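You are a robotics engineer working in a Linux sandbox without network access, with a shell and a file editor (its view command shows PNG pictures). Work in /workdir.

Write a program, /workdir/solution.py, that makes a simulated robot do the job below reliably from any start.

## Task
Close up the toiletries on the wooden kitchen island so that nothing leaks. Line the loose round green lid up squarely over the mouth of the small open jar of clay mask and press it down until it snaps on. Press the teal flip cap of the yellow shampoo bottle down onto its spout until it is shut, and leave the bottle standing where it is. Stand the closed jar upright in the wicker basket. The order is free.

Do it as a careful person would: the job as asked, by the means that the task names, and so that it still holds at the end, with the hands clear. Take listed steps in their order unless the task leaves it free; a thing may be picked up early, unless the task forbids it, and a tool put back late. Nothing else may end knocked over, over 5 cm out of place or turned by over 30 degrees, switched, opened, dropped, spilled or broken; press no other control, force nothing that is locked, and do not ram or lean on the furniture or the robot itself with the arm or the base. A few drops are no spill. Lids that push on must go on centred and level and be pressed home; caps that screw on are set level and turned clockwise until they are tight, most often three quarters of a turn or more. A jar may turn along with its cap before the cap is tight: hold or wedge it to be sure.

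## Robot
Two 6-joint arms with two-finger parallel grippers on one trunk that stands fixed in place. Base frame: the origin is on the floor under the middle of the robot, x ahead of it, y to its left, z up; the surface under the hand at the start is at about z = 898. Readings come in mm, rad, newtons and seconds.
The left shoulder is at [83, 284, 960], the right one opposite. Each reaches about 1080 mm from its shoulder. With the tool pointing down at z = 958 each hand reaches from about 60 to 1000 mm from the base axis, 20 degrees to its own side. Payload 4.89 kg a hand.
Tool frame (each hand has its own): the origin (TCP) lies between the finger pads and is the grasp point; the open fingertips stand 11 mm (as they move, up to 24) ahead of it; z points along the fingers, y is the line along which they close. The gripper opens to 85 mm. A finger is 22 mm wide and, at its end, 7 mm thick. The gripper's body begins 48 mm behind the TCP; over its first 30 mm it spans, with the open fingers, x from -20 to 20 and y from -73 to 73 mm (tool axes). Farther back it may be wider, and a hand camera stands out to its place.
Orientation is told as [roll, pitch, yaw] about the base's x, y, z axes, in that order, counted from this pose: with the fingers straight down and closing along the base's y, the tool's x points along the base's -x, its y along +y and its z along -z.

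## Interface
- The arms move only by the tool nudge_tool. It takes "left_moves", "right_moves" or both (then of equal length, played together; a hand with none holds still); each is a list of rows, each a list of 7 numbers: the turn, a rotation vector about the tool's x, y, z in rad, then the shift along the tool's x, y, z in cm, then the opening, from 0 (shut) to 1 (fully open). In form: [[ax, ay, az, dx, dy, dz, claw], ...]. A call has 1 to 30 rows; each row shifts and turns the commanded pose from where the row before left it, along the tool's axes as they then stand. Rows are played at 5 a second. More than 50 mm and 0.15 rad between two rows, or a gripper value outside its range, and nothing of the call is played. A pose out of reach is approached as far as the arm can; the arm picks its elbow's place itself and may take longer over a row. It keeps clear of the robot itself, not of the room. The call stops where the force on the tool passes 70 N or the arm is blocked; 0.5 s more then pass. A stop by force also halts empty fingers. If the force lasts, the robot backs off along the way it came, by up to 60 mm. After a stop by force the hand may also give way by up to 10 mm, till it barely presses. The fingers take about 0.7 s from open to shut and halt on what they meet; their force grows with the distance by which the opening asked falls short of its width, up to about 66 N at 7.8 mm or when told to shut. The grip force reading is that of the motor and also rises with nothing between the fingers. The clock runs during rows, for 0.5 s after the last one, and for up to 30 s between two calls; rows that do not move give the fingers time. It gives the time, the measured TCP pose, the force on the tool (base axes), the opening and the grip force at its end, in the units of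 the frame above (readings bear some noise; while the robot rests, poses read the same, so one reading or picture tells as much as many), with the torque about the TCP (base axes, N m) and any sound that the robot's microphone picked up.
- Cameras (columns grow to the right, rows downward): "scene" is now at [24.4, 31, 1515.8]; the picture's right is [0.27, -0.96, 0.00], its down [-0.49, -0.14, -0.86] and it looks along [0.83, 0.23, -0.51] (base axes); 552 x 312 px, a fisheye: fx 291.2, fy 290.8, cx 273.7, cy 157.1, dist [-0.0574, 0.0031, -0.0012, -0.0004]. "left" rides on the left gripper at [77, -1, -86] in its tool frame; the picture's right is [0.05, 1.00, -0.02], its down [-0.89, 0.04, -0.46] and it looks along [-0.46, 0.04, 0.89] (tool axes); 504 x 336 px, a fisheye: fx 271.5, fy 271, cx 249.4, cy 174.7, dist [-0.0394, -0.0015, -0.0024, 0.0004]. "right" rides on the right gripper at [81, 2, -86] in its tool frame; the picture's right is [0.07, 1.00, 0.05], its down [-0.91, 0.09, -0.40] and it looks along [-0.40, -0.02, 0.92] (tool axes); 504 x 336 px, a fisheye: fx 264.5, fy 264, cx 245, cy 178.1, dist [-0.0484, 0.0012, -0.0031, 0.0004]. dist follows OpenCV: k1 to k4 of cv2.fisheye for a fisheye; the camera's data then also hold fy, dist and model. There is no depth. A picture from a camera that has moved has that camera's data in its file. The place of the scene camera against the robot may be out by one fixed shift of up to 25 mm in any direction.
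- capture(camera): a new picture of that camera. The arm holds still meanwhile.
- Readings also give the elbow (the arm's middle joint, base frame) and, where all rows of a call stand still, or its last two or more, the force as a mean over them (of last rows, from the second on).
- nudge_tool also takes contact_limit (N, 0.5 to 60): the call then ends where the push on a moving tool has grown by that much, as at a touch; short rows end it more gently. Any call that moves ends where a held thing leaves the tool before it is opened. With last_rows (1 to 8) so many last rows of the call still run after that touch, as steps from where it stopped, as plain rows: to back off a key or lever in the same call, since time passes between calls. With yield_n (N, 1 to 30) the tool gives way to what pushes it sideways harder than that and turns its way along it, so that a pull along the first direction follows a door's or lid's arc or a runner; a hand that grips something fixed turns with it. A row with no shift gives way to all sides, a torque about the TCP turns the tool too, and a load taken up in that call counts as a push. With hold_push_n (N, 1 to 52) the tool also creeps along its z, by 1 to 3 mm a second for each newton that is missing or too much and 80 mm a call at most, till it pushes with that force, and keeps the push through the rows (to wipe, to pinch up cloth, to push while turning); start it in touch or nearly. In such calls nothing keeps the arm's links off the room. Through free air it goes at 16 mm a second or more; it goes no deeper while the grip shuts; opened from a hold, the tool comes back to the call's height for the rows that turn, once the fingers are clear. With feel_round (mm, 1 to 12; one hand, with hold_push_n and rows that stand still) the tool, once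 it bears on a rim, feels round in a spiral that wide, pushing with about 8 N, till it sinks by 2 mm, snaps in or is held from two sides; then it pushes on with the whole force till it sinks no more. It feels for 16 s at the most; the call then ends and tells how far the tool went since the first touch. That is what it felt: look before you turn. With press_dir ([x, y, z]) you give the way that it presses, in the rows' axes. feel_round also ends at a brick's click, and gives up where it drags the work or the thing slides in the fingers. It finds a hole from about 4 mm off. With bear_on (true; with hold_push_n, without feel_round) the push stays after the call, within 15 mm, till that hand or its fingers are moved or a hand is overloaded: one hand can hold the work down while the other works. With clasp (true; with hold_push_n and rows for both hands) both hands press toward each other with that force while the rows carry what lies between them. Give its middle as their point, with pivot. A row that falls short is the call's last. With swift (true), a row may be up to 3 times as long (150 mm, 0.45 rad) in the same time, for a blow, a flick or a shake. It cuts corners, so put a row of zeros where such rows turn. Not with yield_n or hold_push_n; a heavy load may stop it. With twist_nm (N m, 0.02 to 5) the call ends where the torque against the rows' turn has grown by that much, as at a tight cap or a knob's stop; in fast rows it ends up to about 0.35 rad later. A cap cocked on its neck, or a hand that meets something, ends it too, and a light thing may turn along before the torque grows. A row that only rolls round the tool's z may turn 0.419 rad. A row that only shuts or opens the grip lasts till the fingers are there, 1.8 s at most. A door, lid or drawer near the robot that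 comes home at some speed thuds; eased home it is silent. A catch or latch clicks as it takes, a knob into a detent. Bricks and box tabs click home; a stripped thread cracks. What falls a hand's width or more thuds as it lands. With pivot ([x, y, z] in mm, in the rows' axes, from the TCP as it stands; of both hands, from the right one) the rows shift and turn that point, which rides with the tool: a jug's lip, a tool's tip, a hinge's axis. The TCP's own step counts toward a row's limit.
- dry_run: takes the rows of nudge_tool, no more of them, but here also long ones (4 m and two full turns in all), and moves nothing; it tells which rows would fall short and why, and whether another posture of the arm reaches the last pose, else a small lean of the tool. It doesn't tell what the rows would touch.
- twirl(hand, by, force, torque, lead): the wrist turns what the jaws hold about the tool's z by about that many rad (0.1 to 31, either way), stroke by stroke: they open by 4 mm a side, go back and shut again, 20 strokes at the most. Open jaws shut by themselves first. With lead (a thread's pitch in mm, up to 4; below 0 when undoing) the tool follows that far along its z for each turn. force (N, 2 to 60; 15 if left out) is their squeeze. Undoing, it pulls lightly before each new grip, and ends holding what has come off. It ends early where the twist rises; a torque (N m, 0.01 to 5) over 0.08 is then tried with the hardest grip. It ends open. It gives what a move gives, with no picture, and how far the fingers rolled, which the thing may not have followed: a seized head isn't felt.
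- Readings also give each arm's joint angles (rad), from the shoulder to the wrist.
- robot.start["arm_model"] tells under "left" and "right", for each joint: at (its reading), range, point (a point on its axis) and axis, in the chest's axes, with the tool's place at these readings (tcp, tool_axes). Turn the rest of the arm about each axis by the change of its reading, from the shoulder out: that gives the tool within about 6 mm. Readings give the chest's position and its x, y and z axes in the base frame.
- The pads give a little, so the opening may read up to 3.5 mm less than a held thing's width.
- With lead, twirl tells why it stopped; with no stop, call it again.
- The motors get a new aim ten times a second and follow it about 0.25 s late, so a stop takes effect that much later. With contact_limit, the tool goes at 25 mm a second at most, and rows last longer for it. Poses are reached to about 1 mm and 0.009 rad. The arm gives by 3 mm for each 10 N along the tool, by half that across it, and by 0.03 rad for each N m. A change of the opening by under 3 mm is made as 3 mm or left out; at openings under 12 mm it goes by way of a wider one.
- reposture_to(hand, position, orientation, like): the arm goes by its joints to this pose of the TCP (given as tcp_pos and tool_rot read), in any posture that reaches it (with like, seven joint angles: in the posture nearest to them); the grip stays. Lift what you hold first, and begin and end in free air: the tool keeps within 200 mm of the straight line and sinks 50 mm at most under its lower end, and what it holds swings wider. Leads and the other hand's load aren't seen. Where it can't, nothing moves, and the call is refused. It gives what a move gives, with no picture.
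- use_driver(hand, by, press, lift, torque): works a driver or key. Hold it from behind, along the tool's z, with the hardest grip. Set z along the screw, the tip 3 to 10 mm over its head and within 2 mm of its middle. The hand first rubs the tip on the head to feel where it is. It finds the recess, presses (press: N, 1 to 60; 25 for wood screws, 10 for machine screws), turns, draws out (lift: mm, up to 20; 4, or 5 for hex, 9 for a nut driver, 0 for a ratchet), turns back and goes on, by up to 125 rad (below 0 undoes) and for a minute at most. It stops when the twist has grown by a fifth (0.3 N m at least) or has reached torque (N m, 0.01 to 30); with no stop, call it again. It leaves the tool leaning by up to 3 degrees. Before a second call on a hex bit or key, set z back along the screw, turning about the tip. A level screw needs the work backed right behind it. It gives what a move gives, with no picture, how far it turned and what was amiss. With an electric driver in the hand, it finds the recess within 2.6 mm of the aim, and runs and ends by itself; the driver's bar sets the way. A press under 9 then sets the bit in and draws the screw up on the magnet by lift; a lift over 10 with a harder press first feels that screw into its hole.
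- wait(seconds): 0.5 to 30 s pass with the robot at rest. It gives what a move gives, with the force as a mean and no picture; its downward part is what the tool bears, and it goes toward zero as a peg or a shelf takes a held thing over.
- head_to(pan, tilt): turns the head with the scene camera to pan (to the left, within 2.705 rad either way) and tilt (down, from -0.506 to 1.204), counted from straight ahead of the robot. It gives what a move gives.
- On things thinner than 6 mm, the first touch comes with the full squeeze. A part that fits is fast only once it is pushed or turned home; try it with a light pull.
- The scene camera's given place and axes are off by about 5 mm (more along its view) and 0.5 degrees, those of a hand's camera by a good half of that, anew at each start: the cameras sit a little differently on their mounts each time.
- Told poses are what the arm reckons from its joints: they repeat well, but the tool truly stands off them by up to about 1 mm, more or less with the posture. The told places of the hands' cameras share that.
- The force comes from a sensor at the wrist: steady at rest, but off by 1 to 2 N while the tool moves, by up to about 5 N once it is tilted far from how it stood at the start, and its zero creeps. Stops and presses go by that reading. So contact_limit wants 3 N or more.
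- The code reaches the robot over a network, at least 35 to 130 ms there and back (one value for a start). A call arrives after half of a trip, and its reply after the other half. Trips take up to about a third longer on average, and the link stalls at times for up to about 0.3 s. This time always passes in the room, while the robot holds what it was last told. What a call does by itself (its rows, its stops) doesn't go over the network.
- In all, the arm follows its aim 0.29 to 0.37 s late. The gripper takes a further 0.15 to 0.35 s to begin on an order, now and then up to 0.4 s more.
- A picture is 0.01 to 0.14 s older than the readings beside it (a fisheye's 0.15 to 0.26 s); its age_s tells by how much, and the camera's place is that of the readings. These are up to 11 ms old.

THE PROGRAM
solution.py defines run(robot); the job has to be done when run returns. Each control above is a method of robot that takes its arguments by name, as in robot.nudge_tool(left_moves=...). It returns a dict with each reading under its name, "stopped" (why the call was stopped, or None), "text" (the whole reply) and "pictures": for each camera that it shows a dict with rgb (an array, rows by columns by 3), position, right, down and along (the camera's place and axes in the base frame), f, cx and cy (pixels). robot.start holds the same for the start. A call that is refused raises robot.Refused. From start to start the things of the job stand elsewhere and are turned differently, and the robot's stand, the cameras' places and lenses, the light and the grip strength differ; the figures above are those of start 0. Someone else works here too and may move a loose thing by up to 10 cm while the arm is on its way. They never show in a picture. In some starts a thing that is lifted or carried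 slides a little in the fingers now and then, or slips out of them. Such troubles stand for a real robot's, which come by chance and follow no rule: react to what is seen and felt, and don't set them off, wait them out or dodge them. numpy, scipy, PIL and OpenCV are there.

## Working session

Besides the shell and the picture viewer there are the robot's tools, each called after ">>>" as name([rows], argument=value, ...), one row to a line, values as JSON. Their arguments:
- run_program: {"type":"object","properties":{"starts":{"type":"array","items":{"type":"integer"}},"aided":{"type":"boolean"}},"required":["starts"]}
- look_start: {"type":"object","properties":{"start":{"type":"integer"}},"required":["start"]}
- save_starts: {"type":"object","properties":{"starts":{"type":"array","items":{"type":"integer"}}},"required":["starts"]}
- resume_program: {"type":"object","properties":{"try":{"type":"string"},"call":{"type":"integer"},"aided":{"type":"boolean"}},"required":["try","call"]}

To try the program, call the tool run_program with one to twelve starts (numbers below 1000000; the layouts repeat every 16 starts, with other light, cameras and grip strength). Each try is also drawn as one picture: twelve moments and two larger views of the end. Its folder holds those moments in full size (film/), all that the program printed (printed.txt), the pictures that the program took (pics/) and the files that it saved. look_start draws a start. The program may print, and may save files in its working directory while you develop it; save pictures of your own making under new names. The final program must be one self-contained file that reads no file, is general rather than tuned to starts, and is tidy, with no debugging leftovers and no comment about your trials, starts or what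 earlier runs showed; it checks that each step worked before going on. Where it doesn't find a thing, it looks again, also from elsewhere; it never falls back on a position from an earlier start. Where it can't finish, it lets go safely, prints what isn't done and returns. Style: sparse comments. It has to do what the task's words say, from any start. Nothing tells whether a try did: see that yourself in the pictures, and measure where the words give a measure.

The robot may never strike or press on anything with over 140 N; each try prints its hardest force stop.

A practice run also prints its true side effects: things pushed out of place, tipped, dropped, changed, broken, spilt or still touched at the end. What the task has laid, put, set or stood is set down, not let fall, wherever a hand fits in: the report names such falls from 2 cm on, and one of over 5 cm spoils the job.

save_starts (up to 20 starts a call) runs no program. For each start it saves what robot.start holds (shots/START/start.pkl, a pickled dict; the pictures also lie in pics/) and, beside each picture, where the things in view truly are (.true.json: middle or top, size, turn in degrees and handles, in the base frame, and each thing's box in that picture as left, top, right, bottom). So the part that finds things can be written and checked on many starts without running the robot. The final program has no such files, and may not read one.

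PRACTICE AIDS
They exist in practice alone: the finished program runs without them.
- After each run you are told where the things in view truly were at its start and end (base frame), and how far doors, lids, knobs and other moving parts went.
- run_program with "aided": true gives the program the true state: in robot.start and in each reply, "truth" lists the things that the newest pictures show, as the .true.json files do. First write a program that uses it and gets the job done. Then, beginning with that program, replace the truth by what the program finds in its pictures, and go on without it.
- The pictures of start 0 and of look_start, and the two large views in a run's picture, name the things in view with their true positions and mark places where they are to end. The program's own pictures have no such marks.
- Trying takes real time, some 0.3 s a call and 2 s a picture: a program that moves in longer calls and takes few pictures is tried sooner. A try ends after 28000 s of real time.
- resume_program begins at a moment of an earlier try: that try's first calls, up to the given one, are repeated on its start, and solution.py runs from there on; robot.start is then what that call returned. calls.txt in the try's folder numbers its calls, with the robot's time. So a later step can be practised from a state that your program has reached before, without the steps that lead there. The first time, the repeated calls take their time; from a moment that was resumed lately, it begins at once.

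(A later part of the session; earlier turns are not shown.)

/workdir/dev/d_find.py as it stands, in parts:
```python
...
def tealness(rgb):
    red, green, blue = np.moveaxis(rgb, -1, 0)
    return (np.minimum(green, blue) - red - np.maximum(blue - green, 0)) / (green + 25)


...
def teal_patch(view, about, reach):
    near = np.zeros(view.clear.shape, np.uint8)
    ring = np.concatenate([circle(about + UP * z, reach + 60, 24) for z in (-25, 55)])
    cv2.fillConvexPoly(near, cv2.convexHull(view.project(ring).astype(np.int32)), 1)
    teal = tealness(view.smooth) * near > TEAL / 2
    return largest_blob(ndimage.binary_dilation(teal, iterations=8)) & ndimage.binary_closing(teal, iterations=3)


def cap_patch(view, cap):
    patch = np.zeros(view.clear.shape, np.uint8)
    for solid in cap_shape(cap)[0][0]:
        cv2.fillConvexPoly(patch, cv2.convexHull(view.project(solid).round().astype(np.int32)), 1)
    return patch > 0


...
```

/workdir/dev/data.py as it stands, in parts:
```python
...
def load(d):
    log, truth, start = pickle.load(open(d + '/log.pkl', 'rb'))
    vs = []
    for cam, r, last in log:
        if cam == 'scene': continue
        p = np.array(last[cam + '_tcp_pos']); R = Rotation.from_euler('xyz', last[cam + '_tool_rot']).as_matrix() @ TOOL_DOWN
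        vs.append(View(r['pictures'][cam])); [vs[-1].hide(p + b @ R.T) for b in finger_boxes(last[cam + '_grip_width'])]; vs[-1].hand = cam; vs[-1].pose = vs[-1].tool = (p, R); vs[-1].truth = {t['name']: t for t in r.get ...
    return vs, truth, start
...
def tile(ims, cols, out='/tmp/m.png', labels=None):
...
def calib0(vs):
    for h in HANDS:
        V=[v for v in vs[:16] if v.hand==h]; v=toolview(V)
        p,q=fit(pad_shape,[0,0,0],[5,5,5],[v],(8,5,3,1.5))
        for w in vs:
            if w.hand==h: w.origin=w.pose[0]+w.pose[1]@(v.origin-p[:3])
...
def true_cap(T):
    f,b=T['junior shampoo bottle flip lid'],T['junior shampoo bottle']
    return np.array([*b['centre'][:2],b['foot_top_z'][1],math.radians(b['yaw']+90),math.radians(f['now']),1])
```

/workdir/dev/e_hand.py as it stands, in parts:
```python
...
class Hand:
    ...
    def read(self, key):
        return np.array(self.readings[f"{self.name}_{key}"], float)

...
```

```bash
cd /workdir && cat > /tmp/a.py <<'E'
exec(open('/workdir/dev/data.py').read())
ims=[]
for d,ks in (('021_start32',(20,46)),):
    vs,T,st=load('/workdir/runs/'+d); calib0(vs)
    for k in ks:
        v=vs[k]; TT=dict(T); TT.update(v.truth); c=true_cap(TT)
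        p=teal_patch(v,c[:3],20); t=tealness(v.smooth); m=cap_patch(v,c)
        print(np.percentile(t[m],(5,25,50,75,95)),np.percentile(t[p&~m],(25,50,75,95)) if (p&~m).any() else '',(p&~m).sum(),(m&~p).sum(),m.sum())
        im=v.rgb.copy(); im[p^ndimage.binary_erosion(p)]=(255,0,255); im[m^ndimage.binary_erosion(m)]=(255,255,255); im*=(.6+.4*v.clear[...,None])
        ims.append(im)
tile(ims,2)
E
python3 /tmp/a.py
```

```text
[0.22 0.35 0.37 0.48 0.56] [0.07 0.07 0.08 0.09] 12012 12539 12539
[0.09 0.35 0.43 0.47 0.5 ] [0.06 0.06 0.06 0.07] 4428 156 3542
```

View /tmp/m.png

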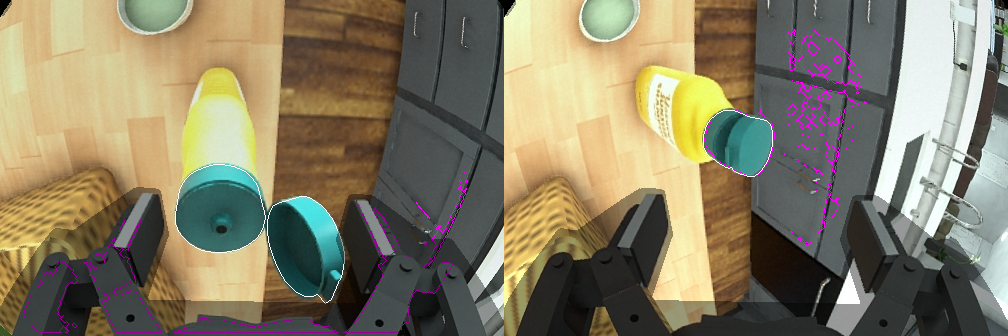

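```bash
cd /workdir && cat dev/build.sh && wc -l dev/[a-f]_*.py && cat dev/d_find.py
```

```text
cd /workdir; if [ "$1" = final ]; then cat dev/[a-z]_*.py > solution.py; else cat dev/[a-z]_*.py dev/dbg.py "$@" > solution.py; fi; python3 -m py_compile solution.py && wc -l solution.py
  140 dev/a_geom.py
   72 dev/b_view.py
  138 dev/c_map.py
  258 dev/d_find.py
  290 dev/e_hand.py
  543 dev/f_job.py
 1441 total
# ---------------------------------------------------------------- finding and measuring the things

def greenness(rgb):
    return (rgb[..., 1] - np.maximum(rgb[..., 0], rgb[..., 2])) / (rgb[..., 1] + 20)


def tealness(rgb):
    red, green, blue = np.moveaxis(rgb, -1, 0)
    return (np.minimum(green, blue) - red - np.maximum(blue - green, 0)) / (green + 25)


def sector_means(image, step, inner, outer):
    """For every cell, the image's means over the eight sectors of a ring round it."""
    x, y = np.indices([2 * math.ceil(outer / step) + 1] * 2) * step - math.ceil(outer / step) * step
    ring = (np.hypot(x, y) >= inner) & (np.hypot(x, y) <= outer)
    kernels = [ring & (np.cos(np.arctan2(y, x) - k * math.pi / 4) > 0.9) for k in range(8)]
    return np.array([cv2.filter2D(image, -1, (kernel / kernel.sum()).astype(np.float32)) for kernel in kernels])


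def lid_likeness(green, step):
    label, ring, outside = (sector_means(green, step, *band) for band in ((4, 17), (26, 33), (43, 50)))
    return (ring - np.maximum(label, outside)).min(0)


def jar_likeness(green, step):
    middle, clay, outside = (sector_means(green, step, *band) for band in ((3, 12), (12, 22), (41, 48)))
    tint = clay.mean(0)
    contrast = np.sort(np.minimum(clay, middle) - outside, axis=0)[1]
    return (contrast - abs(tint - middle.mean(0)) - np.ptp(clay, axis=0) / 2
            - 2 * np.maximum(tint - 0.2, 0) - 2 * np.maximum(-tint, 0))


def likely_places(views, likeness, middle, reach):
    """Places at the height of `middle` that look like the thing in all the views: (likeness, place), best first."""
    step = 3.0
    grid = level_grid(middle - reach - 50, middle + reach + 50, step, middle[2])
    scores = []
    for view in views:
        green, shown = view.sample(greenness(view.smooth), grid)
        green[~shown] = np.median(green[shown]) if shown.any() else 0
        scores.append(likeness(green, step) * (flat_distance(grid, middle) < reach))
    score = np.min(scores, axis=0)
    peaks = (score == ndimage.maximum_filter(score, 21)) & (score > 0.02)
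    return [(score[peaks][i], grid[peaks][i].astype(float)) for i in np.argsort(-score[peaks])[:4]]


def outline(view, solids, common):
    """Points that bound convex solids in a view, or their `common` part: weights on the corners, outward normals."""
    pixels = [view.project(solid) for solid in solids]
    hulls = [cv2.convexHull(corners.astype(np.float32), returnPoints=False)[:, 0] for corners in pixels]
    every, first, weights, normals = np.eye(sum(map(len, solids))), 0, [], []
    for corners, hull in zip(pixels, hulls):
        following = np.roll(hull, -1)
        sides = corners[following] - corners[hull]
        ends = np.cumsum([0, *np.linalg.norm(sides, axis=1)])
        share, side = np.modf(np.interp((np.arange(48) + 0.5) / 48 * ends[-1], ends, np.arange(len(ends))))
        share, side = share[:, None], side.astype(int)
        keep, outward = np.ones(48, bool), unit(sides[side] @ [[0, -1], [1, 0]])
        for other, other_hull in zip(pixels, hulls):
            if other is not corners:
                inside = np.array([cv2.pointPolygonTest(other[other_hull].astype(np.float32), tuple(point), True)
                                   for point in corners[hull[side]] + share * sides[side] + outward * (0 if common else 3)])
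                keep &= inside >= 0 if common else inside < -2.9
        weights.append(((1 - share) * every[first + hull[side]] + share * every[first + following[side]])[keep])
        normals.append(outward[keep])
        first += len(corners)
    return np.concatenate(weights), np.concatenate(normals)


def nearest_edges(view, feature, pixels, normals, reach):
    """How far along each normal the feature falls most steeply, how steeply, and whether that place shows."""
    offsets = np.arange(-reach - 1.5, reach + 1.6, 0.25)
    lines = pixels[:, None] + offsets[:, None] * normals[:, None]
    values = ndimage.gaussian_filter1d(feature(read_pixels(view.smooth, lines)), 2, axis=1)
    clear = read_pixels(view.clear, lines) > 0.99
    falls = (values[:, :-12] - values[:, 12:]) * clear[:, :-12] * clear[:, 12:]
    best = np.argmax(falls * (1 - 0.3 * (offsets[6:-6] / reach) ** 4), axis=1)
    steepness = falls[np.arange(len(best)), best] * (best > 0) * (best < falls.shape[1] - 1)
    return offsets[6:-6][best], steepness, clear[:, len(offsets) // 2]


def fit(shape, guess, spread, views, reaches):
    """Adjust a shape's parameters to the edges within `reaches` mm: parameters, and the share of edges that agree."""
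    guess, spread, steps = np.array(guess, float), np.array(spread, float), np.zeros(len(guess))
    for reach in reaches:
        edges, shown = [], 0
        for part, (solids, feature, common) in enumerate(shape(guess + steps * spread)):
            for view in views:
                weights, normals = outline(view, solids, common)
                if not len(weights):
                    continue
                pixels = view.project(weights @ np.concatenate(solids))
                scale = view.focal[0] / np.linalg.norm(solids[0][0] - view.origin)
                offsets, steepness, clear = nearest_edges(view, feature, pixels, normals, max(2, round(reach * scale)))
                found = steepness > 5
                shown += (clear | found).sum()
                edges.append((part, view, weights[found], normals[found], ((pixels * normals).sum(1) + offsets)[found]))

        def misses(trial):
            parts = [np.concatenate(solids) for solids, _, _ in shape(guess + trial * spread)]
            return np.concatenate([(view.project(weights @ parts[part]) * normals).sum(1) - seen
                                   for part, view, weights, normals, seen in edges] + [[]])

        def residuals(trial):
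            miss = misses(trial)
            return np.concatenate([miss / (1 + (2 * miss / reach) ** 2) ** 0.35, trial])

        steps = optimize.least_squares(residuals, steps, max_nfev=12).x
    return guess + steps * spread, (abs(misses(steps)) < 1.2).sum() / max(shown, 20 * len(views))


def pad_shape(shift):
    """The dark pads of the open fingers, in the tool frame."""
    return [([np.array(list(itertools.product((-10.5, 10.5), (side * 42.6, side * 44.5), (10, -26.65)))) + shift],
             lambda rgb: -rgb[..., 0], False) for side in (-1, 1)]


def lid_shape(p):
    """Parameters: the middle of the top, its slopes along x and y, and a scale."""
    axes = p[5] * turn([p[4], -p[3], 0])
    top, skirt, label = (p[:3] + circle(-UP * depth, radius, 96) @ axes.T
                         for depth, radius in ((0, LID_RADIUS), (LID_HEIGHT, LID_RADIUS - 0.7), (0, LABEL_RADIUS)))
    return [([np.concatenate([top, skirt])], lambda rgb: rgb @ (-1.5, 1, 0), False),
            ([label], lambda rgb: rgb @ (1.5, -1, 0), False)]


def jar_shape(p):
    """Parameters: the middle of the mouth, the depth of the clay, and a scale."""
    rim, foot, mouth, clay = (p[:3] + p[4] * circle(-UP * depth, JAR_RADIUS - less, 96)
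                              for depth, less in ((0, 0), (JAR_HEIGHT - 3.4, 1.5), (0, 1.5), (p[3], 2.3)))
    return [([np.concatenate([rim, foot])], lambda rgb: rgb @ (-0.5, 0, 1), False),
            ([mouth, clay], lambda rgb: rgb @ (-1, 1.6, -1), True)]


def swing(cap, points):
    """Where points of the shut flap, given from the deck's middle, lie with the flap as it is."""
    hinge = heading(cap[3]) * HINGE_BACK + UP * HINGE_HEIGHT
    return cap[:3] + cap[5] * (hinge + (points - hinge) @ turn(heading(cap[3] + math.pi / 2) * max(cap[4], 0)).T)


def cap_shape(p):
    """Parameters: the middle of the deck, the way to the hinge, how far the flap is open, and a scale."""
    collar = np.concatenate([circle(UP * z, CAP_RADIUS, 48) for z in (0, -15)])
    flap = np.concatenate([circle(UP * z, CAP_RADIUS, 48) for z in (HINGE_HEIGHT, FLAP_TOP)])
    tab = np.array(list(itertools.product((-19, -23.7), (-6.5, 6.5), (HINGE_HEIGHT, 5.5)))) @ turn(-UP * p[3])
    solids = [p[:3] + p[5] * collar, swing(p, flap), swing(p, tab)]
    return [(solids, lambda rgb: 120 * tealness(rgb), False)]


def measure_lid(views, top, scale=1.0, freedom=0.001, tilt=0.001):
    """The lid's parameters, if it shows about there; `freedom` is that of the scale."""
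    lid, agreed = fit(lid_shape, [*top, 0, 0, scale], [15, 15, 15, tilt, tilt, freedom], views, (9.0, 6.0, 3.0, 1.5))
    return lid if agreed > 0.7 and abs(lid[2] - top[2]) < 25 else None


def measure_jar(views, mouth, scale=1.0, freedom=0.001):
    jar, agreed = fit(jar_shape, [*mouth, CLAY_DEPTH, scale], [15, 15, 4, 1, freedom], views, (7.0, 4.0, 2.0, 1.5))
    return jar if agreed > 0.6 and abs(jar[2] - mouth[2]) < 25 else None


def teal_patch(view, about, reach):
    near = np.zeros(view.clear.shape, np.uint8)
    ring = np.concatenate([circle(about + UP * z, reach + 60, 24) for z in (-25, 55)])
    cv2.fillConvexPoly(near, cv2.convexHull(view.project(ring).astype(np.int32)), 1)
    teal = tealness(view.smooth) * near > TEAL / 2
    return largest_blob(ndimage.binary_dilation(teal, iterations=8)) & ndimage.binary_closing(teal, iterations=3)


def cap_patch(view, cap):
    patch = np.zeros(view.clear.shape, np.uint8)
    for solid in cap_shape(cap)[0][0]:
        cv2.fillConvexPoly(patch, cv2.convexHull(view.project(solid).round().astype(np.int32)), 1)
    return patch > 0


def overlap(view, patch, cap):
    drawn = cap_patch(view, cap)
    return view.clear[drawn & patch].sum() / max(view.clear[drawn | patch].sum(), 100)


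def measure_flap(view, cap):
    """Measure a cap whose place is known and whose flap may have come over since."""
    patch = teal_patch(view, cap[:3], 20)
    fits = [fit(cap_shape, [*cap[:4], angle, cap[5]], [10, 10, 0.5, 0.01, 0.4, 0.001], [view], (7.0, 4.0, 2.0))[0]
            for angle in np.arange(0.1, 2.7, 0.35)]
    seen = max(fits, key=lambda seen: overlap(view, patch, seen) - 0.1 * max(seen[4] - cap[4] - 0.1, 0))
    seen[4] = np.clip(seen[4], 0, 2.62)
    return seen if overlap(view, patch, seen) > 0.6 else None


def find_lid(views, about, reach):
    for likeness, place in likely_places(views, lid_likeness, about, reach):
        lid = measure_lid(views, place)
        if lid is not None:
            return likeness, lid
    return 0, None


def find_jar(views, about, reach):
    for likeness, place in likely_places(views, jar_likeness, about - UP * CLAY_DEPTH / 2, reach):
        jar = measure_jar(views, at_height(place, about[2]))
        if jar is not None:
            return likeness, jar
    return 0, None


def find_cap(views, about, reach):
    """Try the turns and openings of the cap against the teal patch near that place, then measure the best."""
    patches = [teal_patch(view, about, reach) for view in views]

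    def middle(patch):
        moments = cv2.moments(patch.astype(np.uint8))
        return views[0].on_level(np.array([moments["m10"], moments["m01"]]) / max(moments["m00"], 1), about[2])

    def likeness(cap):
        return np.mean([overlap(view, patch, cap) for view, patch in zip(views, patches)])

    seen, trials = middle(patches[0]), []
    for way, angle in itertools.product(YAWS, (0.1, 0.5, 0.9, 1.3, 1.7, 2.0, 2.3, 2.6)):
        trials.append(np.array([*seen, way, angle, 1.0]))
        trials[-1][:3] += seen - middle(cap_patch(views[0], trials[-1]))
    cap = max((fit(cap_shape, trial, [10, 10, 3, 0.2, 0.4, 0.001], views, (7.0, 4.0, 2.0))[0]
               for trial in sorted(trials, key=likeness)[-8:]), key=likeness)
    return cap if likeness(cap) > 0.6 else None


def teal_places(pairs, level):
    """Teal things at about the cap's height, the likeliest first."""
    points = np.concatenate([pair.points[tealness(pair.colours) > TEAL] for pair in pairs])
    points, places = points[abs(points[:, 2] - level - DECK_HEIGHT - 10) < 45][::5], []
    while len(points) > 10 and len(places) < 3:
        near = flat_distance(points[::1 + len(points) // 300, None], points) < 45
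        place = np.median(points[near[near.sum(1).argmax()]], axis=0)
        places.append(at_height(place, level + DECK_HEIGHT))
        points = points[flat_distance(points, place) > 80]
    return places


def find_basket(terrain):
    """For each cell of the map, how far it lies inside the basket's walls; None without such walls."""
    tall = (terrain.heights > 70).astype(np.float32)
    x, y = (np.indices((65, 65)) - 32) * terrain.CELL

    def inset(x, y, yaw, scale):
        cos, sin = math.cos(yaw), math.sin(yaw)
        return np.minimum(scale * BASKET[0] / 2 - abs(x * cos + y * sin), scale * BASKET[1] / 2 - abs(y * cos - x * sin))

    trials = []
    for shape in itertools.product(np.arange(60) * math.pi / 60, (0.92, 0.96, 1.0, 1.04, 1.08)):
        depth = inset(x, y, *shape)
        walls, floor = abs(depth) < 6, depth > 30
        score = cv2.filter2D(tall, -1, walls / walls.sum() - floor / floor.sum(), borderType=cv2.BORDER_CONSTANT)
        trials.append((score.max(), score.argmax(), shape))
    score, cell, shape = max(trials)
    x, y, _ = np.moveaxis(terrain.grid - terrain.grid.reshape(-1, 3)[cell], -1, 0)
    return inset(x, y, *shape) if score > 0.5 else None
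```

```bash
cd /workdir && cat dev/f_job.py
```

```text
# ---------------------------------------------------------------- the job

class Hold:
    """How a hand holds the lid or the jar: the tool's lean, and the thing's top and its upward axis in the tool frame."""

    def __init__(self, hand, name, lean):
        self.hand, self.name, self.lean = hand, name, lean
        self.up = tool_axes(0.0, lean)[2]
        if name == "lid":
            self.height, self.top = LID_HEIGHT, self.up * (4.4 - 11 * abs(math.sin(lean))) + (0, 0, 12.5)
        else:
            self.height, self.top = CLOSED_HEIGHT, self.up * 5 + (0, 0, 2)

    def axes(self, yaw):
        """Tool axes that keep the thing level."""
        return tool_axes(yaw, self.lean) @ turn(np.cross(self.up, tool_axes(0.0, self.lean)[2]))

    def way_up(self, place, rise):
        """The shift that lifts the thing off a place; a high lift draws toward the shoulder, to stay in reach."""
        return UP * rise - heading(self.hand.bearing(place)) * np.interp(rise, (110, 175), (0, 45))

    def rims(self):
        rims = np.concatenate([circle(-UP * depth, LID_RADIUS, 12) for depth in (0, self.height)])
        return self.top + rims @ self.axes(0.0)


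class FlapStroke:
    """One stroke that brings the flap over, with the fingers astride the cap.

    The bottle would tip before the hinge turns, so the front finger backs it while the hand rolls about that
    fingertip and the rear finger lifts the flap. A flap that lies far back would jam between closing fingers,
    so they then close only as far as to touch it, and it takes a further stroke.
    """

    JAMS, FOLDED, ROLLED = 1.8, 0.55, 0.68
    HEAD_STARTS = (0.0, 0.07, 0.14)

    def __init__(self, cap, axes, head_start):
        back, hinge, angle = heading(cap[3]), heading(cap[3] - math.pi / 2), cap[4]
        first = np.interp(angle, (1.8, 2.25, 2.6), (0.17 + head_start, head_start, 0))
        depth = np.interp(angle, (2.25, 2.6), (8, 20))
        front = cap[:3] - back * CAP_RADIUS - UP * depth
        room = OPEN - (swing(cap, UP * FLAP_TOP - back * FLAP_END) - front) @ turn(hinge * first) @ back
        if angle + head_start > self.JAMS:
            self.width, fold = OPEN - room + 2 if room > 5.5 else OPEN, 0 * UP
        else:
            self.width, fold, room = 58.0, -23 * back - 12 * UP, 24.0

        def pose(roll, width, shift=0.0):
            rolled = turn(hinge * roll) @ axes
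            tip = (-11 * np.clip(2 * axes[2, 0], -1, 1), -np.sign(axes[:, 1] @ back) * width / 2, fingertip(width))
            return front + shift - rolled @ tip, rolled

        wide, close = -back * min(room - 8, room / 2), -back * max(room / 2, min(room, 4))
        self.above = [pose(first + more, OPEN, wide + UP * (depth + rise)) for more, rise in ((0.4, 70), (0.15, 42))]
        self.astride = [pose(first, OPEN, shift) for shift in (wide + UP * (depth + 11), close + UP * (depth + 6), close)]
        self.rolling = [pose(roll, self.width) for roll in np.linspace(first, self.ROLLED, 12)]
        self.folding = [pose(self.ROLLED, self.width, fold)]
        self.leaving = [pose(self.ROLLED, self.width, fold - 16 * back + UP * rise) for rise in (20, 70)]
        self.poses = self.above + self.astride + self.rolling[3::4] + self.folding + self.leaving


class Job:
    STATIONS = {"left": [(-260, 60), (-110, 250), (70, 290), (70, 60)],
                "right": [(-150, -70), (-120, -270), (90, -290), (150, -70)]}
    LEANS = {"lid": (0.0, -0.15, 0.15, -0.3, 0.3), "jar": (0.0, -0.2, 0.2, -0.3, -0.4, 0.4, -0.5, -0.6, 0.6, -0.7, -0.8, -0.9)}
    FAR, NEAR = 110.0, 42.0

    def __init__(self, robot):
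        readings = dict(robot.start)
        self.robot, self.heard = robot, set()
        self.hands = [Hand(robot, name, readings, self.heard) for name in HANDS]
        self.planner = Planner(self.hands)
        self.tops = self.planner.loose
        self.scales = {"lid": 1.0, "jar": 1.0}
        self.level = ROUGH_LEVEL
        self.island = self.basket = self.hold = None
        self.teal = []
        self.surveys = 0
        self.shut = self.covered = self.snapped = self.stowed = False

    def undone(self):
        """The names of the steps that are left, each with its method if it can be taken yet."""
        steps = (("shut the flip cap", self.shut_cap, self.shut),
                 ("snap the lid on the jar", self.close_jar, self.snapped),
                 ("stand the closed jar in the basket", self.snapped and self.stow_jar, self.stowed))
        return [(name, step) for name, step, done in steps if not done]

    # ------------------------------------------------------------ looking round

    def find_island(self):
        for pan, tilt in ((0.0, 0.65), (0.4, 0.8), (-0.4, 0.8)):
            self.robot.head_to(pan=pan, tilt=tilt)
            self.robot.wait(seconds=0.5)
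            middle = island_middle(View(self.robot.capture(camera="scene")["pictures"]["scene"]), ROUGH_LEVEL)
            if middle is not None:
                return middle
        raise Trouble("the island is not in sight")

    def survey(self):
        """Map the island and find the things on it, each time from other places."""
        for hand in self.hands:
            self.planner.park(hand)
            hand.grip(OPEN)
        if self.island is None:
            self.island = self.find_island()
        middle = self.island + heading(2.4 * self.surveys) * (60 if self.surveys else 0)
        height = 440 if self.surveys % 2 else 500
        self.surveys += 1
        pairs = []
        for hand in self.hands:
            self.planner.make_way_for(hand)
            views = [view for x, y in self.STATIONS[hand.name]
                     for view in self.planner.pair(hand, middle + (x, y, 0), height)]
            if views:
                hand.calibrate(views)
            pairs += [Stereo(*both, ROUGH_LEVEL) for both in zip(views[::2], views[1::2])]
        if not pairs:
            raise Trouble("the hands can't get over the island")
        self.take_stock(pairs)

    def take_stock(self, pairs):
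        self.level = commonest_height(pairs)
        terrain = Terrain(pairs, self.level)
        self.basket = find_basket(terrain)
        self.teal = teal_places(pairs, self.level)

        def likeliest(find, height):
            finds = [find(pair.views, at_height(pair.eye, self.level + height), 330) for pair in pairs]
            for _, found in sorted(finds, key=lambda find: -find[0]):
                if found is not None and abs(terrain.height_at(found) - 0.8 * height) < 22:
                    return found[:3]
            return None

        tops = {"jar": likeliest(find_lid, CLOSED_HEIGHT)}
        self.covered = tops["jar"] is not None
        if not self.covered:
            tops = {"jar": likeliest(find_jar, JAR_HEIGHT), "lid": likeliest(find_lid, LID_HEIGHT)}
            self.snapped &= tops["lid"] is None
        self.tops.clear()
        self.tops.update({name: top for name, top in tops.items() if top is not None})
        for top in self.tops.values():
            terrain = terrain.trimmed(top, 62, 85)
        self.planner.terrain = terrain

    def top_of(self, name):
        if name not in self.tops:
            raise Trouble(f"the {name} is not in sight")
        return self.tops[name]

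    def look(self, hand):
        """A picture; of what the hand holds, the place in the fingers is measured anew and then ruled out."""
        view, hold = hand.picture(), self.hold
        if hold:
            tcp, axes = view.tool
            if hold.name == "lid" or self.covered:
                lid = measure_lid([view], tcp + axes @ hold.top, self.scales["lid"], tilt=0.2)
                if lid is None:
                    raise Trouble(f"the {hold.name} is not in the fingers as it should be")
                hold.top, hold.up = (lid[:3] - tcp) @ axes, turn([lid[4], -lid[3], 0])[:, 2] @ axes
                hand.load = hold.rims()
            view.hide(tcp + hand.load @ axes.T)
        return view

    def sight(self, views, name, reach=0, freedom=0.001):
        """Find the lid or the jar in these views, within reach of its known place. Returns how far off it was."""
        shows = "lid" if self.covered else name
        measure, find = (measure_lid, find_lid) if shows == "lid" else (measure_jar, find_jar)
        top = self.tops[name]
        found = measure(views, top, self.scales[shows], freedom)
        if found is None and reach:
            found = find(views, top, reach)[1]
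        if found is None or self.planner.terrain.height_at(found) > 40:
            return None
        self.tops[name] = found[:3]
        if len(views) > 1:
            self.scales[shows] = found[-1]
        return flat_distance(found, top)

    def seek(self, hand, name):
        """Look for a thing that has been moved, from over its last place and from round about."""
        for place in (self.tops[name], *circle(self.tops[name], 90, 3)):
            back = heading(hand.bearing(place))
            eyes = [place + UP * height - back * by for by in (0, 60, 130) for height in (320, 390, 460)]
            cost, tcps, axes = self.planner.viewpoints(hand, place, eyes)
            if np.isfinite(cost):
                self.planner.travel(hand, tcps[0], axes)
                if self.sight([self.look(hand)], name, 200) is not None:
                    return
        raise Trouble(f"the {name} is no longer where it was")

    # ------------------------------------------------------------ choosing holds and places

    def best_pose(self, hold, tops, loaded, rise=FAR, extra=0.0, at=()):
        """The best way to have the held thing's top at one of these places, coming from above: cost, top, yaw."""
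        tops, axes = np.reshape(tops, (-1, 3)), hold.axes(YAWS)
        if not len(tops):
            return np.inf, None, None
        tcps = (tops[:, None] - axes @ hold.top).reshape(-1, 1, 3) + np.outer((0, 0.3, 0.65, 1), hold.way_up(tops[0], rise))
        costs = self.planner.rate(hold.hand, tcps, np.tile(axes, (len(tops), 1, 1)), width=OPEN, alone=True,
                                  load=hold.rims() if loaded else [], at=(hold.name, *at))
        costs = costs.reshape(len(tops), -1) + np.reshape(extra, (-1, 1))
        place, yaw = np.unravel_index(np.argmin(costs), costs.shape)
        return costs[place, yaw], tops[place], YAWS[yaw]

    def best_hold(self, name, tops, **how):
        """The best hold for taking the thing to one of these places, or None if no hand can."""
        holds, costs = [], []
        for hand, lean in itertools.product(self.hands, self.LEANS[name]):
            holds.append(Hold(hand, name, lean))
            costs.append(self.best_pose(holds[-1], self.top_of(name), False)[0] + abs(lean) * (150 if name == "lid" else 40))
            if np.isfinite(costs[-1]):
                costs[-1] += self.best_pose(holds[-1], tops, True, **how)[0]
        return holds[np.argmin(costs)] if np.isfinite(min(costs)) else None

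    def free_places(self, height):
        """Roomy places on the island that both hands reach."""
        terrain = self.planner.terrain
        free = (terrain.inland > 90) & (terrain.distance(terrain.grid + UP * 20) > 80)
        for hand in self.hands:
            free &= flat_distance(terrain.grid, hand.arm.base) < 800
        for top in self.tops.values():
            free &= flat_distance(terrain.grid, top) > 110
        if self.basket is not None:
            free &= self.basket < 0
        return np.array([at_height(place, self.level + height) for place in terrain.grid[::4, ::4][free[::4, ::4]]])

    # ------------------------------------------------------------ taking and setting down

    def close_in(self, hold, name, stations):
        """Come up to the lid or the jar, looking from far and from near and following it if it is moved."""
        hand = hold.hand
        self.planner.make_way_for(hand)
        for _ in range(6):
            cost, _, yaw = self.best_pose(hold, self.tops[name], hold is self.hold, at=(name,))
            if np.isinf(cost):
                raise Trouble(f"the hand has no room at the {name}")
            self.planner.travel(hand, *stations(yaw)[0])
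            first = self.look(hand)
            off = self.sight([first], name, 150)
            if off is None:
                self.seek(hand, name)
            elif off < 12:
                far, near = stations(yaw)
                if hand.follow([near], 5, contact_limit=8):
                    raise Trouble(f"the hand met something on its way to the {name}")
                second = self.look(hand)
                off = self.sight([second], name)
                if off is not None and off < 4 and self.sight([first, second], name, freedom=0.01) is not None:
                    return yaw
                hand.follow([far], 20)
        raise Trouble(f"the {name} does not stay in sight")

    def grasp(self, hold):
        hand, name = hold.hand, hold.name

        def stations(yaw):
            axes = hold.axes(yaw)
            return [(self.tops[name] - axes @ hold.top + UP * rise, axes) for rise in (self.FAR, self.NEAR)]

        axes = hold.axes(self.close_in(hold, name, stations))
        tcp = self.tops[name] - axes @ hold.top
        if name == "lid" and self.tops[name][2] < self.level + 30:
            # The open fingers feel for the surface, then rise by what they grow in shutting.
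            growth = (fingertip(2 * LID_RADIUS) - fingertip(OPEN) + 1) * UP
            touched = hand.follow([(tcp + UP * 20, axes), (tcp - growth - UP * 8, axes)], 2, contact_limit=4)
            if not touched or hand.pose()[0][2] > (tcp - growth)[2] + 5:
                raise Trouble("the fingers did not come down beside the lid")
            hand.shift(growth)
        elif hand.follow([(tcp + UP * 30, axes), (tcp, axes)], 3, contact_limit=4):
            raise Trouble(f"the fingers did not come down beside the {name}")
        hand.grip(0.0 if name == "lid" or self.covered else 2 * JAR_RADIUS * self.scales["jar"] - 5)
        if not hand.grips():
            raise Trouble(f"the fingers missed the {name}")
        hold.top = (self.tops.pop(name) - hand.pose()[0]) @ axes * (1, 0, 1)
        self.hold, hand.load = hold, hold.rims()

    def take(self, plan):
        """Lift the lid or the jar; if it is seen to have slid in the fingers, put it back and take it anew."""
        hand, name = plan.hand, plan.name
        for _ in range(5):
            hold = copy.copy(plan)
            self.grasp(hold)
            tcp, axes = hand.pose()
            top = hold.top
            if hand.shift(UP * self.FAR, 12):
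                raise Trouble(f"the {name} did not come up")
            view = self.look(hand)
            if self.covered and measure_jar([view], tcp + axes @ top - UP * (CLOSED_HEIGHT - JAR_HEIGHT)) is not None:
                self.tops["jar"], self.covered, self.snapped = tcp + axes @ top, False, False
                hold.name, hold.height = "lid", LID_HEIGHT
                raise Trouble("the lid came off the jar")
            if np.linalg.norm(hold.top - top) < (2.5 if name == "lid" else 6):
                return
            if not hand.follow([(tcp + UP * 22, axes)], 15):
                hand.follow([(tcp, axes)], 2, contact_limit=4)
            if not hand.grips():
                raise Trouble(f"the {name} slipped out of the fingers")
            self.let_go()
            hand.rise_to(tcp[2] + self.FAR)
        raise Trouble(f"the {name} keeps sliding in the fingers")

    def let_go(self):
        hold, self.hold = self.hold, None
        tcp, axes = hold.hand.pose()
        hold.hand.grip(OPEN)
        hold.hand.load = []
        self.tops["jar" if self.covered else hold.name] = tcp + axes @ hold.top

    def set_down(self, tops, rise=FAR, extra=0.0):
        hold, hand = self.hold, self.hold.hand
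        cost, top, yaw = self.best_pose(hold, tops, True, rise, extra)
        if np.isinf(cost):
            raise Trouble(f"there is no room to set the {hold.name} down")

        def over(height):
            return top - hold.axes(yaw) @ hold.top + hold.way_up(top, height), hold.axes(yaw)

        self.planner.travel(hand, *over(rise))
        self.look(hand)
        if hand.follow([over(rise), over(20)], 5, contact_limit=6):
            raise Trouble(f"the {hold.name} met something on its way down")
        self.look(hand)
        if not hand.follow([over(15), over(-14)], 2, contact_limit=4):
            raise Trouble(f"the {hold.name} found nothing to stand on")
        self.let_go()
        hand.follow([over(30), over(rise)], 15)
        if self.sight([self.look(hand)], hold.name, 60) is None:
            raise Trouble(f"the {hold.name} does not stand where it was set")

    def bring_out_jar(self):
        places = self.free_places(CLOSED_HEIGHT)
        hold = self.best_hold("jar", places)
        if hold is None:
            raise Trouble("no hand can get at the jar")
        self.take(hold)
        self.set_down(places)

    # ------------------------------------------------------------ the lid

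    def put_lid_on(self):
        if not self.best_hold("lid", self.top_of("jar"), at=("jar",)):
            self.bring_out_jar()
        hold = self.best_hold("lid", self.top_of("jar"), at=("jar",))
        if hold is None:
            raise Trouble("no hand can take the lid to the jar")
        hand = hold.hand
        self.take(hold)

        def over(yaw, gap, aside=0.0):
            axes = hold.axes(yaw)
            return self.tops["jar"] + UP * (LID_HEIGHT + gap) + heading(yaw) * aside - axes @ hold.top, axes

        def stations(yaw):
            # Held aside as far as there is room, the lid hides less of the jar.
            for aside in (48, 36, 24, 12, 0):
                poses = [over(yaw, self.FAR, 1.3 * aside), over(yaw, 20, aside)]
                tcps = np.linspace(poses[0][0], poses[1][0], 4)
                if self.planner.rate(hand, tcps[None], poses[0][1][None], at=("jar",))[0] < 70:
                    break
            return poses

        yaw = self.close_in(hold, "jar", stations)
        hand.follow([over(yaw, 16), over(yaw, 5)], 4, contact_limit=5)
        hand.true_up(over(yaw, 5)[0])
        self.heard.discard("snap")
        if not hand.shift(-UP * 17, 1.5, contact_limit=4):
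            raise Trouble("the lid did not meet the jar")
        for width in (3, 6):
            if hand.pose()[0][2] > over(yaw, -3.3)[0][2] and "snap" not in hand.heard:
                hand.stay(1, hold_push_n=8, feel_round=width, press_dir=(-hand.aim[1][2]).tolist())
        self.covered, self.snapped = True, hand.press_home("snap", (8,))
        self.let_go()
        hand.rise_to(over(yaw, 80)[0][2])

    def press_lid(self):
        def pressing(axes):
            return pressing_poses(self.top_of("jar"), axes)

        hand, choice = self.planner.begin(pressing, YAWS, width=0.0, at=("jar",))
        self.check_lid(hand)
        self.snapped = hand.press_with_tips(pressing(*choice), "snap")
        self.check_lid(hand)

    def check_lid(self, hand):
        lid = measure_lid([hand.picture()], self.tops["jar"], self.scales["lid"], tilt=0.2)
        if lid is None or flat_distance(lid, self.tops["jar"]) > 12:
            raise Trouble("the jar is no longer where it was")
        self.tops["jar"] = lid[:3]

    def close_jar(self):
        if not self.covered:
            self.put_lid_on()
        if not self.snapped:
            self.press_lid()
        if not self.snapped:
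            # Without a snap, lifting the jar by its lid shows whether that is fast.
            self.bring_out_jar()
            self.snapped = True

    # ------------------------------------------------------------ the basket

    def stow_jar(self):
        if self.basket is None:
            raise Trouble("the basket is not in sight")
        inset = self.basket[::2, ::2]
        places = self.planner.terrain.grid[::2, ::2][inset > 68] + UP * (CLOSED_HEIGHT + 3)
        how = {"rise": 175.0, "extra": np.maximum(110 - inset[inset > 68], 0) / 4}
        if not self.best_hold("jar", places, **how):
            self.bring_out_jar()
        hold = self.best_hold("jar", places, **how)
        if hold is None:
            raise Trouble("no hand can take the jar to the basket")
        self.take(hold)
        self.set_down(places, **how)
        self.stowed = True

    # ------------------------------------------------------------ the flip cap

    def view_cap(self):
        """Measure the cap from above and then along its hinge."""
        for place in self.teal:
            hand = min(self.hands, key=lambda hand: flat_distance(hand.arm.base, place))
            self.planner.make_way_for(hand)
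            back, views, cap = -heading(hand.bearing(place)), [], None
            eyes = [place + UP * up + back * by for by in (30, 80, 140) for up in (220, 280)]
            while len(views) < 2:
                cost, tcps, axes = self.planner.viewpoints(hand, place, eyes)
                if np.isinf(cost):
                    break
                self.planner.travel(hand, tcps[0], axes)
                views.append(hand.picture())
                cap = find_cap(views, place, 20)
                if cap is None:
                    break
                side = heading(cap[3] + math.pi / 2)
                side *= np.sign(side @ back)
                eyes = [place + UP * up + side * by for by in (150, -150) for up in (110, 160, 220)]
            if cap is not None:
                return fit(cap_shape, cap, [10, 10, 3, 0.2, 0.4, 0.02], views, (3.0, 2.0))[0]
        raise Trouble("the flip cap is not in sight")

    def recheck_cap(self, hand, cap, tolerance=0.3):
        """Bring the cap's place up to date, and its flap's angle if that is out by more than the tolerance."""
        seen = measure_flap(hand.picture(), cap)
        if seen is None or flat_distance(seen, cap) > 8:
            raise Trouble("the shampoo bottle is no longer where it was")
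        cap[:2] = seen[:2]
        if abs(seen[4] - cap[4]) > tolerance:
            cap[4] = seen[4]

    def go_to_cap(self, cap, width, path, yaws, *options):
        terrain = self.planner.terrain.trimmed(cap[:3] + heading(cap[3]) * 14, 66, DECK_HEIGHT + 65, DECK_HEIGHT - 70)
        hand, choice = self.planner.begin(path, cap[3] + yaws, *options, width=width, terrain=terrain)
        self.recheck_cap(hand, cap)
        return hand, choice

    def fold_flap(self, cap):
        hand, choice = self.go_to_cap(cap, OPEN, lambda *choice: FlapStroke(cap, *choice).poses,
                                      YAWS[6::12], FlapStroke.HEAD_STARTS)

        def move(poses):
            if hand.follow(poses, 4, contact_limit=8):
                raise Trouble("the hand met something at the flip cap")

        move(FlapStroke(cap, *choice).above)
        self.recheck_cap(hand, cap)
        stroke = FlapStroke(cap, *choice)
        move(stroke.astride)
        self.recheck_cap(hand, cap)
        hand.grip(stroke.width)
        move(stroke.rolling)
        hand.follow(stroke.folding, 3, contact_limit=6)
        hand.grip(OPEN)
        hand.follow(stroke.leaving, 8)
        self.recheck_cap(hand, cap, 0)

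    def press_flap(self, cap):
        def pressing(axes):
            back = heading(cap[3])
            return pressing_poses(cap[:3] - 15 * back + UP * (FLAP_TOP + 2), axes, 18 * back)

        hand, choice = self.go_to_cap(cap, 0.0, pressing, YAWS)
        if cap[4] < FlapStroke.FOLDED:
            clicked = hand.press_with_tips(pressing(*choice), "click")
            self.recheck_cap(hand, cap, 0)
            self.shut = clicked and cap[4] < 0.25

    def shut_cap(self):
        cap = self.view_cap()
        for _ in range(6):
            if cap[4] < FlapStroke.FOLDED:
                self.press_flap(cap)
            else:
                self.heard.discard("click")
                self.fold_flap(cap)
            if self.shut:
                return
        raise Trouble("the flip cap did not click shut")

    # ------------------------------------------------------------ getting out of trouble

    def back_off(self):
        """Lift the hands clear and set down whatever is still held."""
        if self.hold and not self.hold.hand.grips():
            self.hold.hand.load, self.hold = [], None
        for hand in self.hands:
            if not len(hand.load) and hand.width() > 5:
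                hand.grip(OPEN)
            z = hand.pose()[0][2]
            if z < self.level + 300:
                hand.rise_to(max(z + 50, self.level + 170))
        if self.hold:
            with contextlib.suppress(Trouble):
                self.set_down(self.free_places(self.hold.height))
        if self.hold:
            hand = self.hold.hand
            z = hand.pose()[0][2]
            hand.shift(UP * (self.level - z), 4, contact_limit=4)
            self.let_go()
            hand.rise_to(z)


def run(robot):
    job = Job(robot)
    failures, lost = collections.Counter(), True
    while ready := [(name, step) for name, step in job.undone() if step and failures[name] < 5]:
        name, step = ready[0]
        try:
            if lost:
                job.survey()
            else:
                step()
            lost = False
        except (Trouble, robot.Refused) as trouble:
            print(f"Trouble in trying to {name}: {trouble}")
            failures[name] += 1
            lost = True
            job.back_off()
    for hand in job.hands:
        with contextlib.suppress(Trouble):
            job.planner.park(hand)
    print("Not done: " + "; ".join(name for name, _ in job.undone()) if job.undone() else "Done.")
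```

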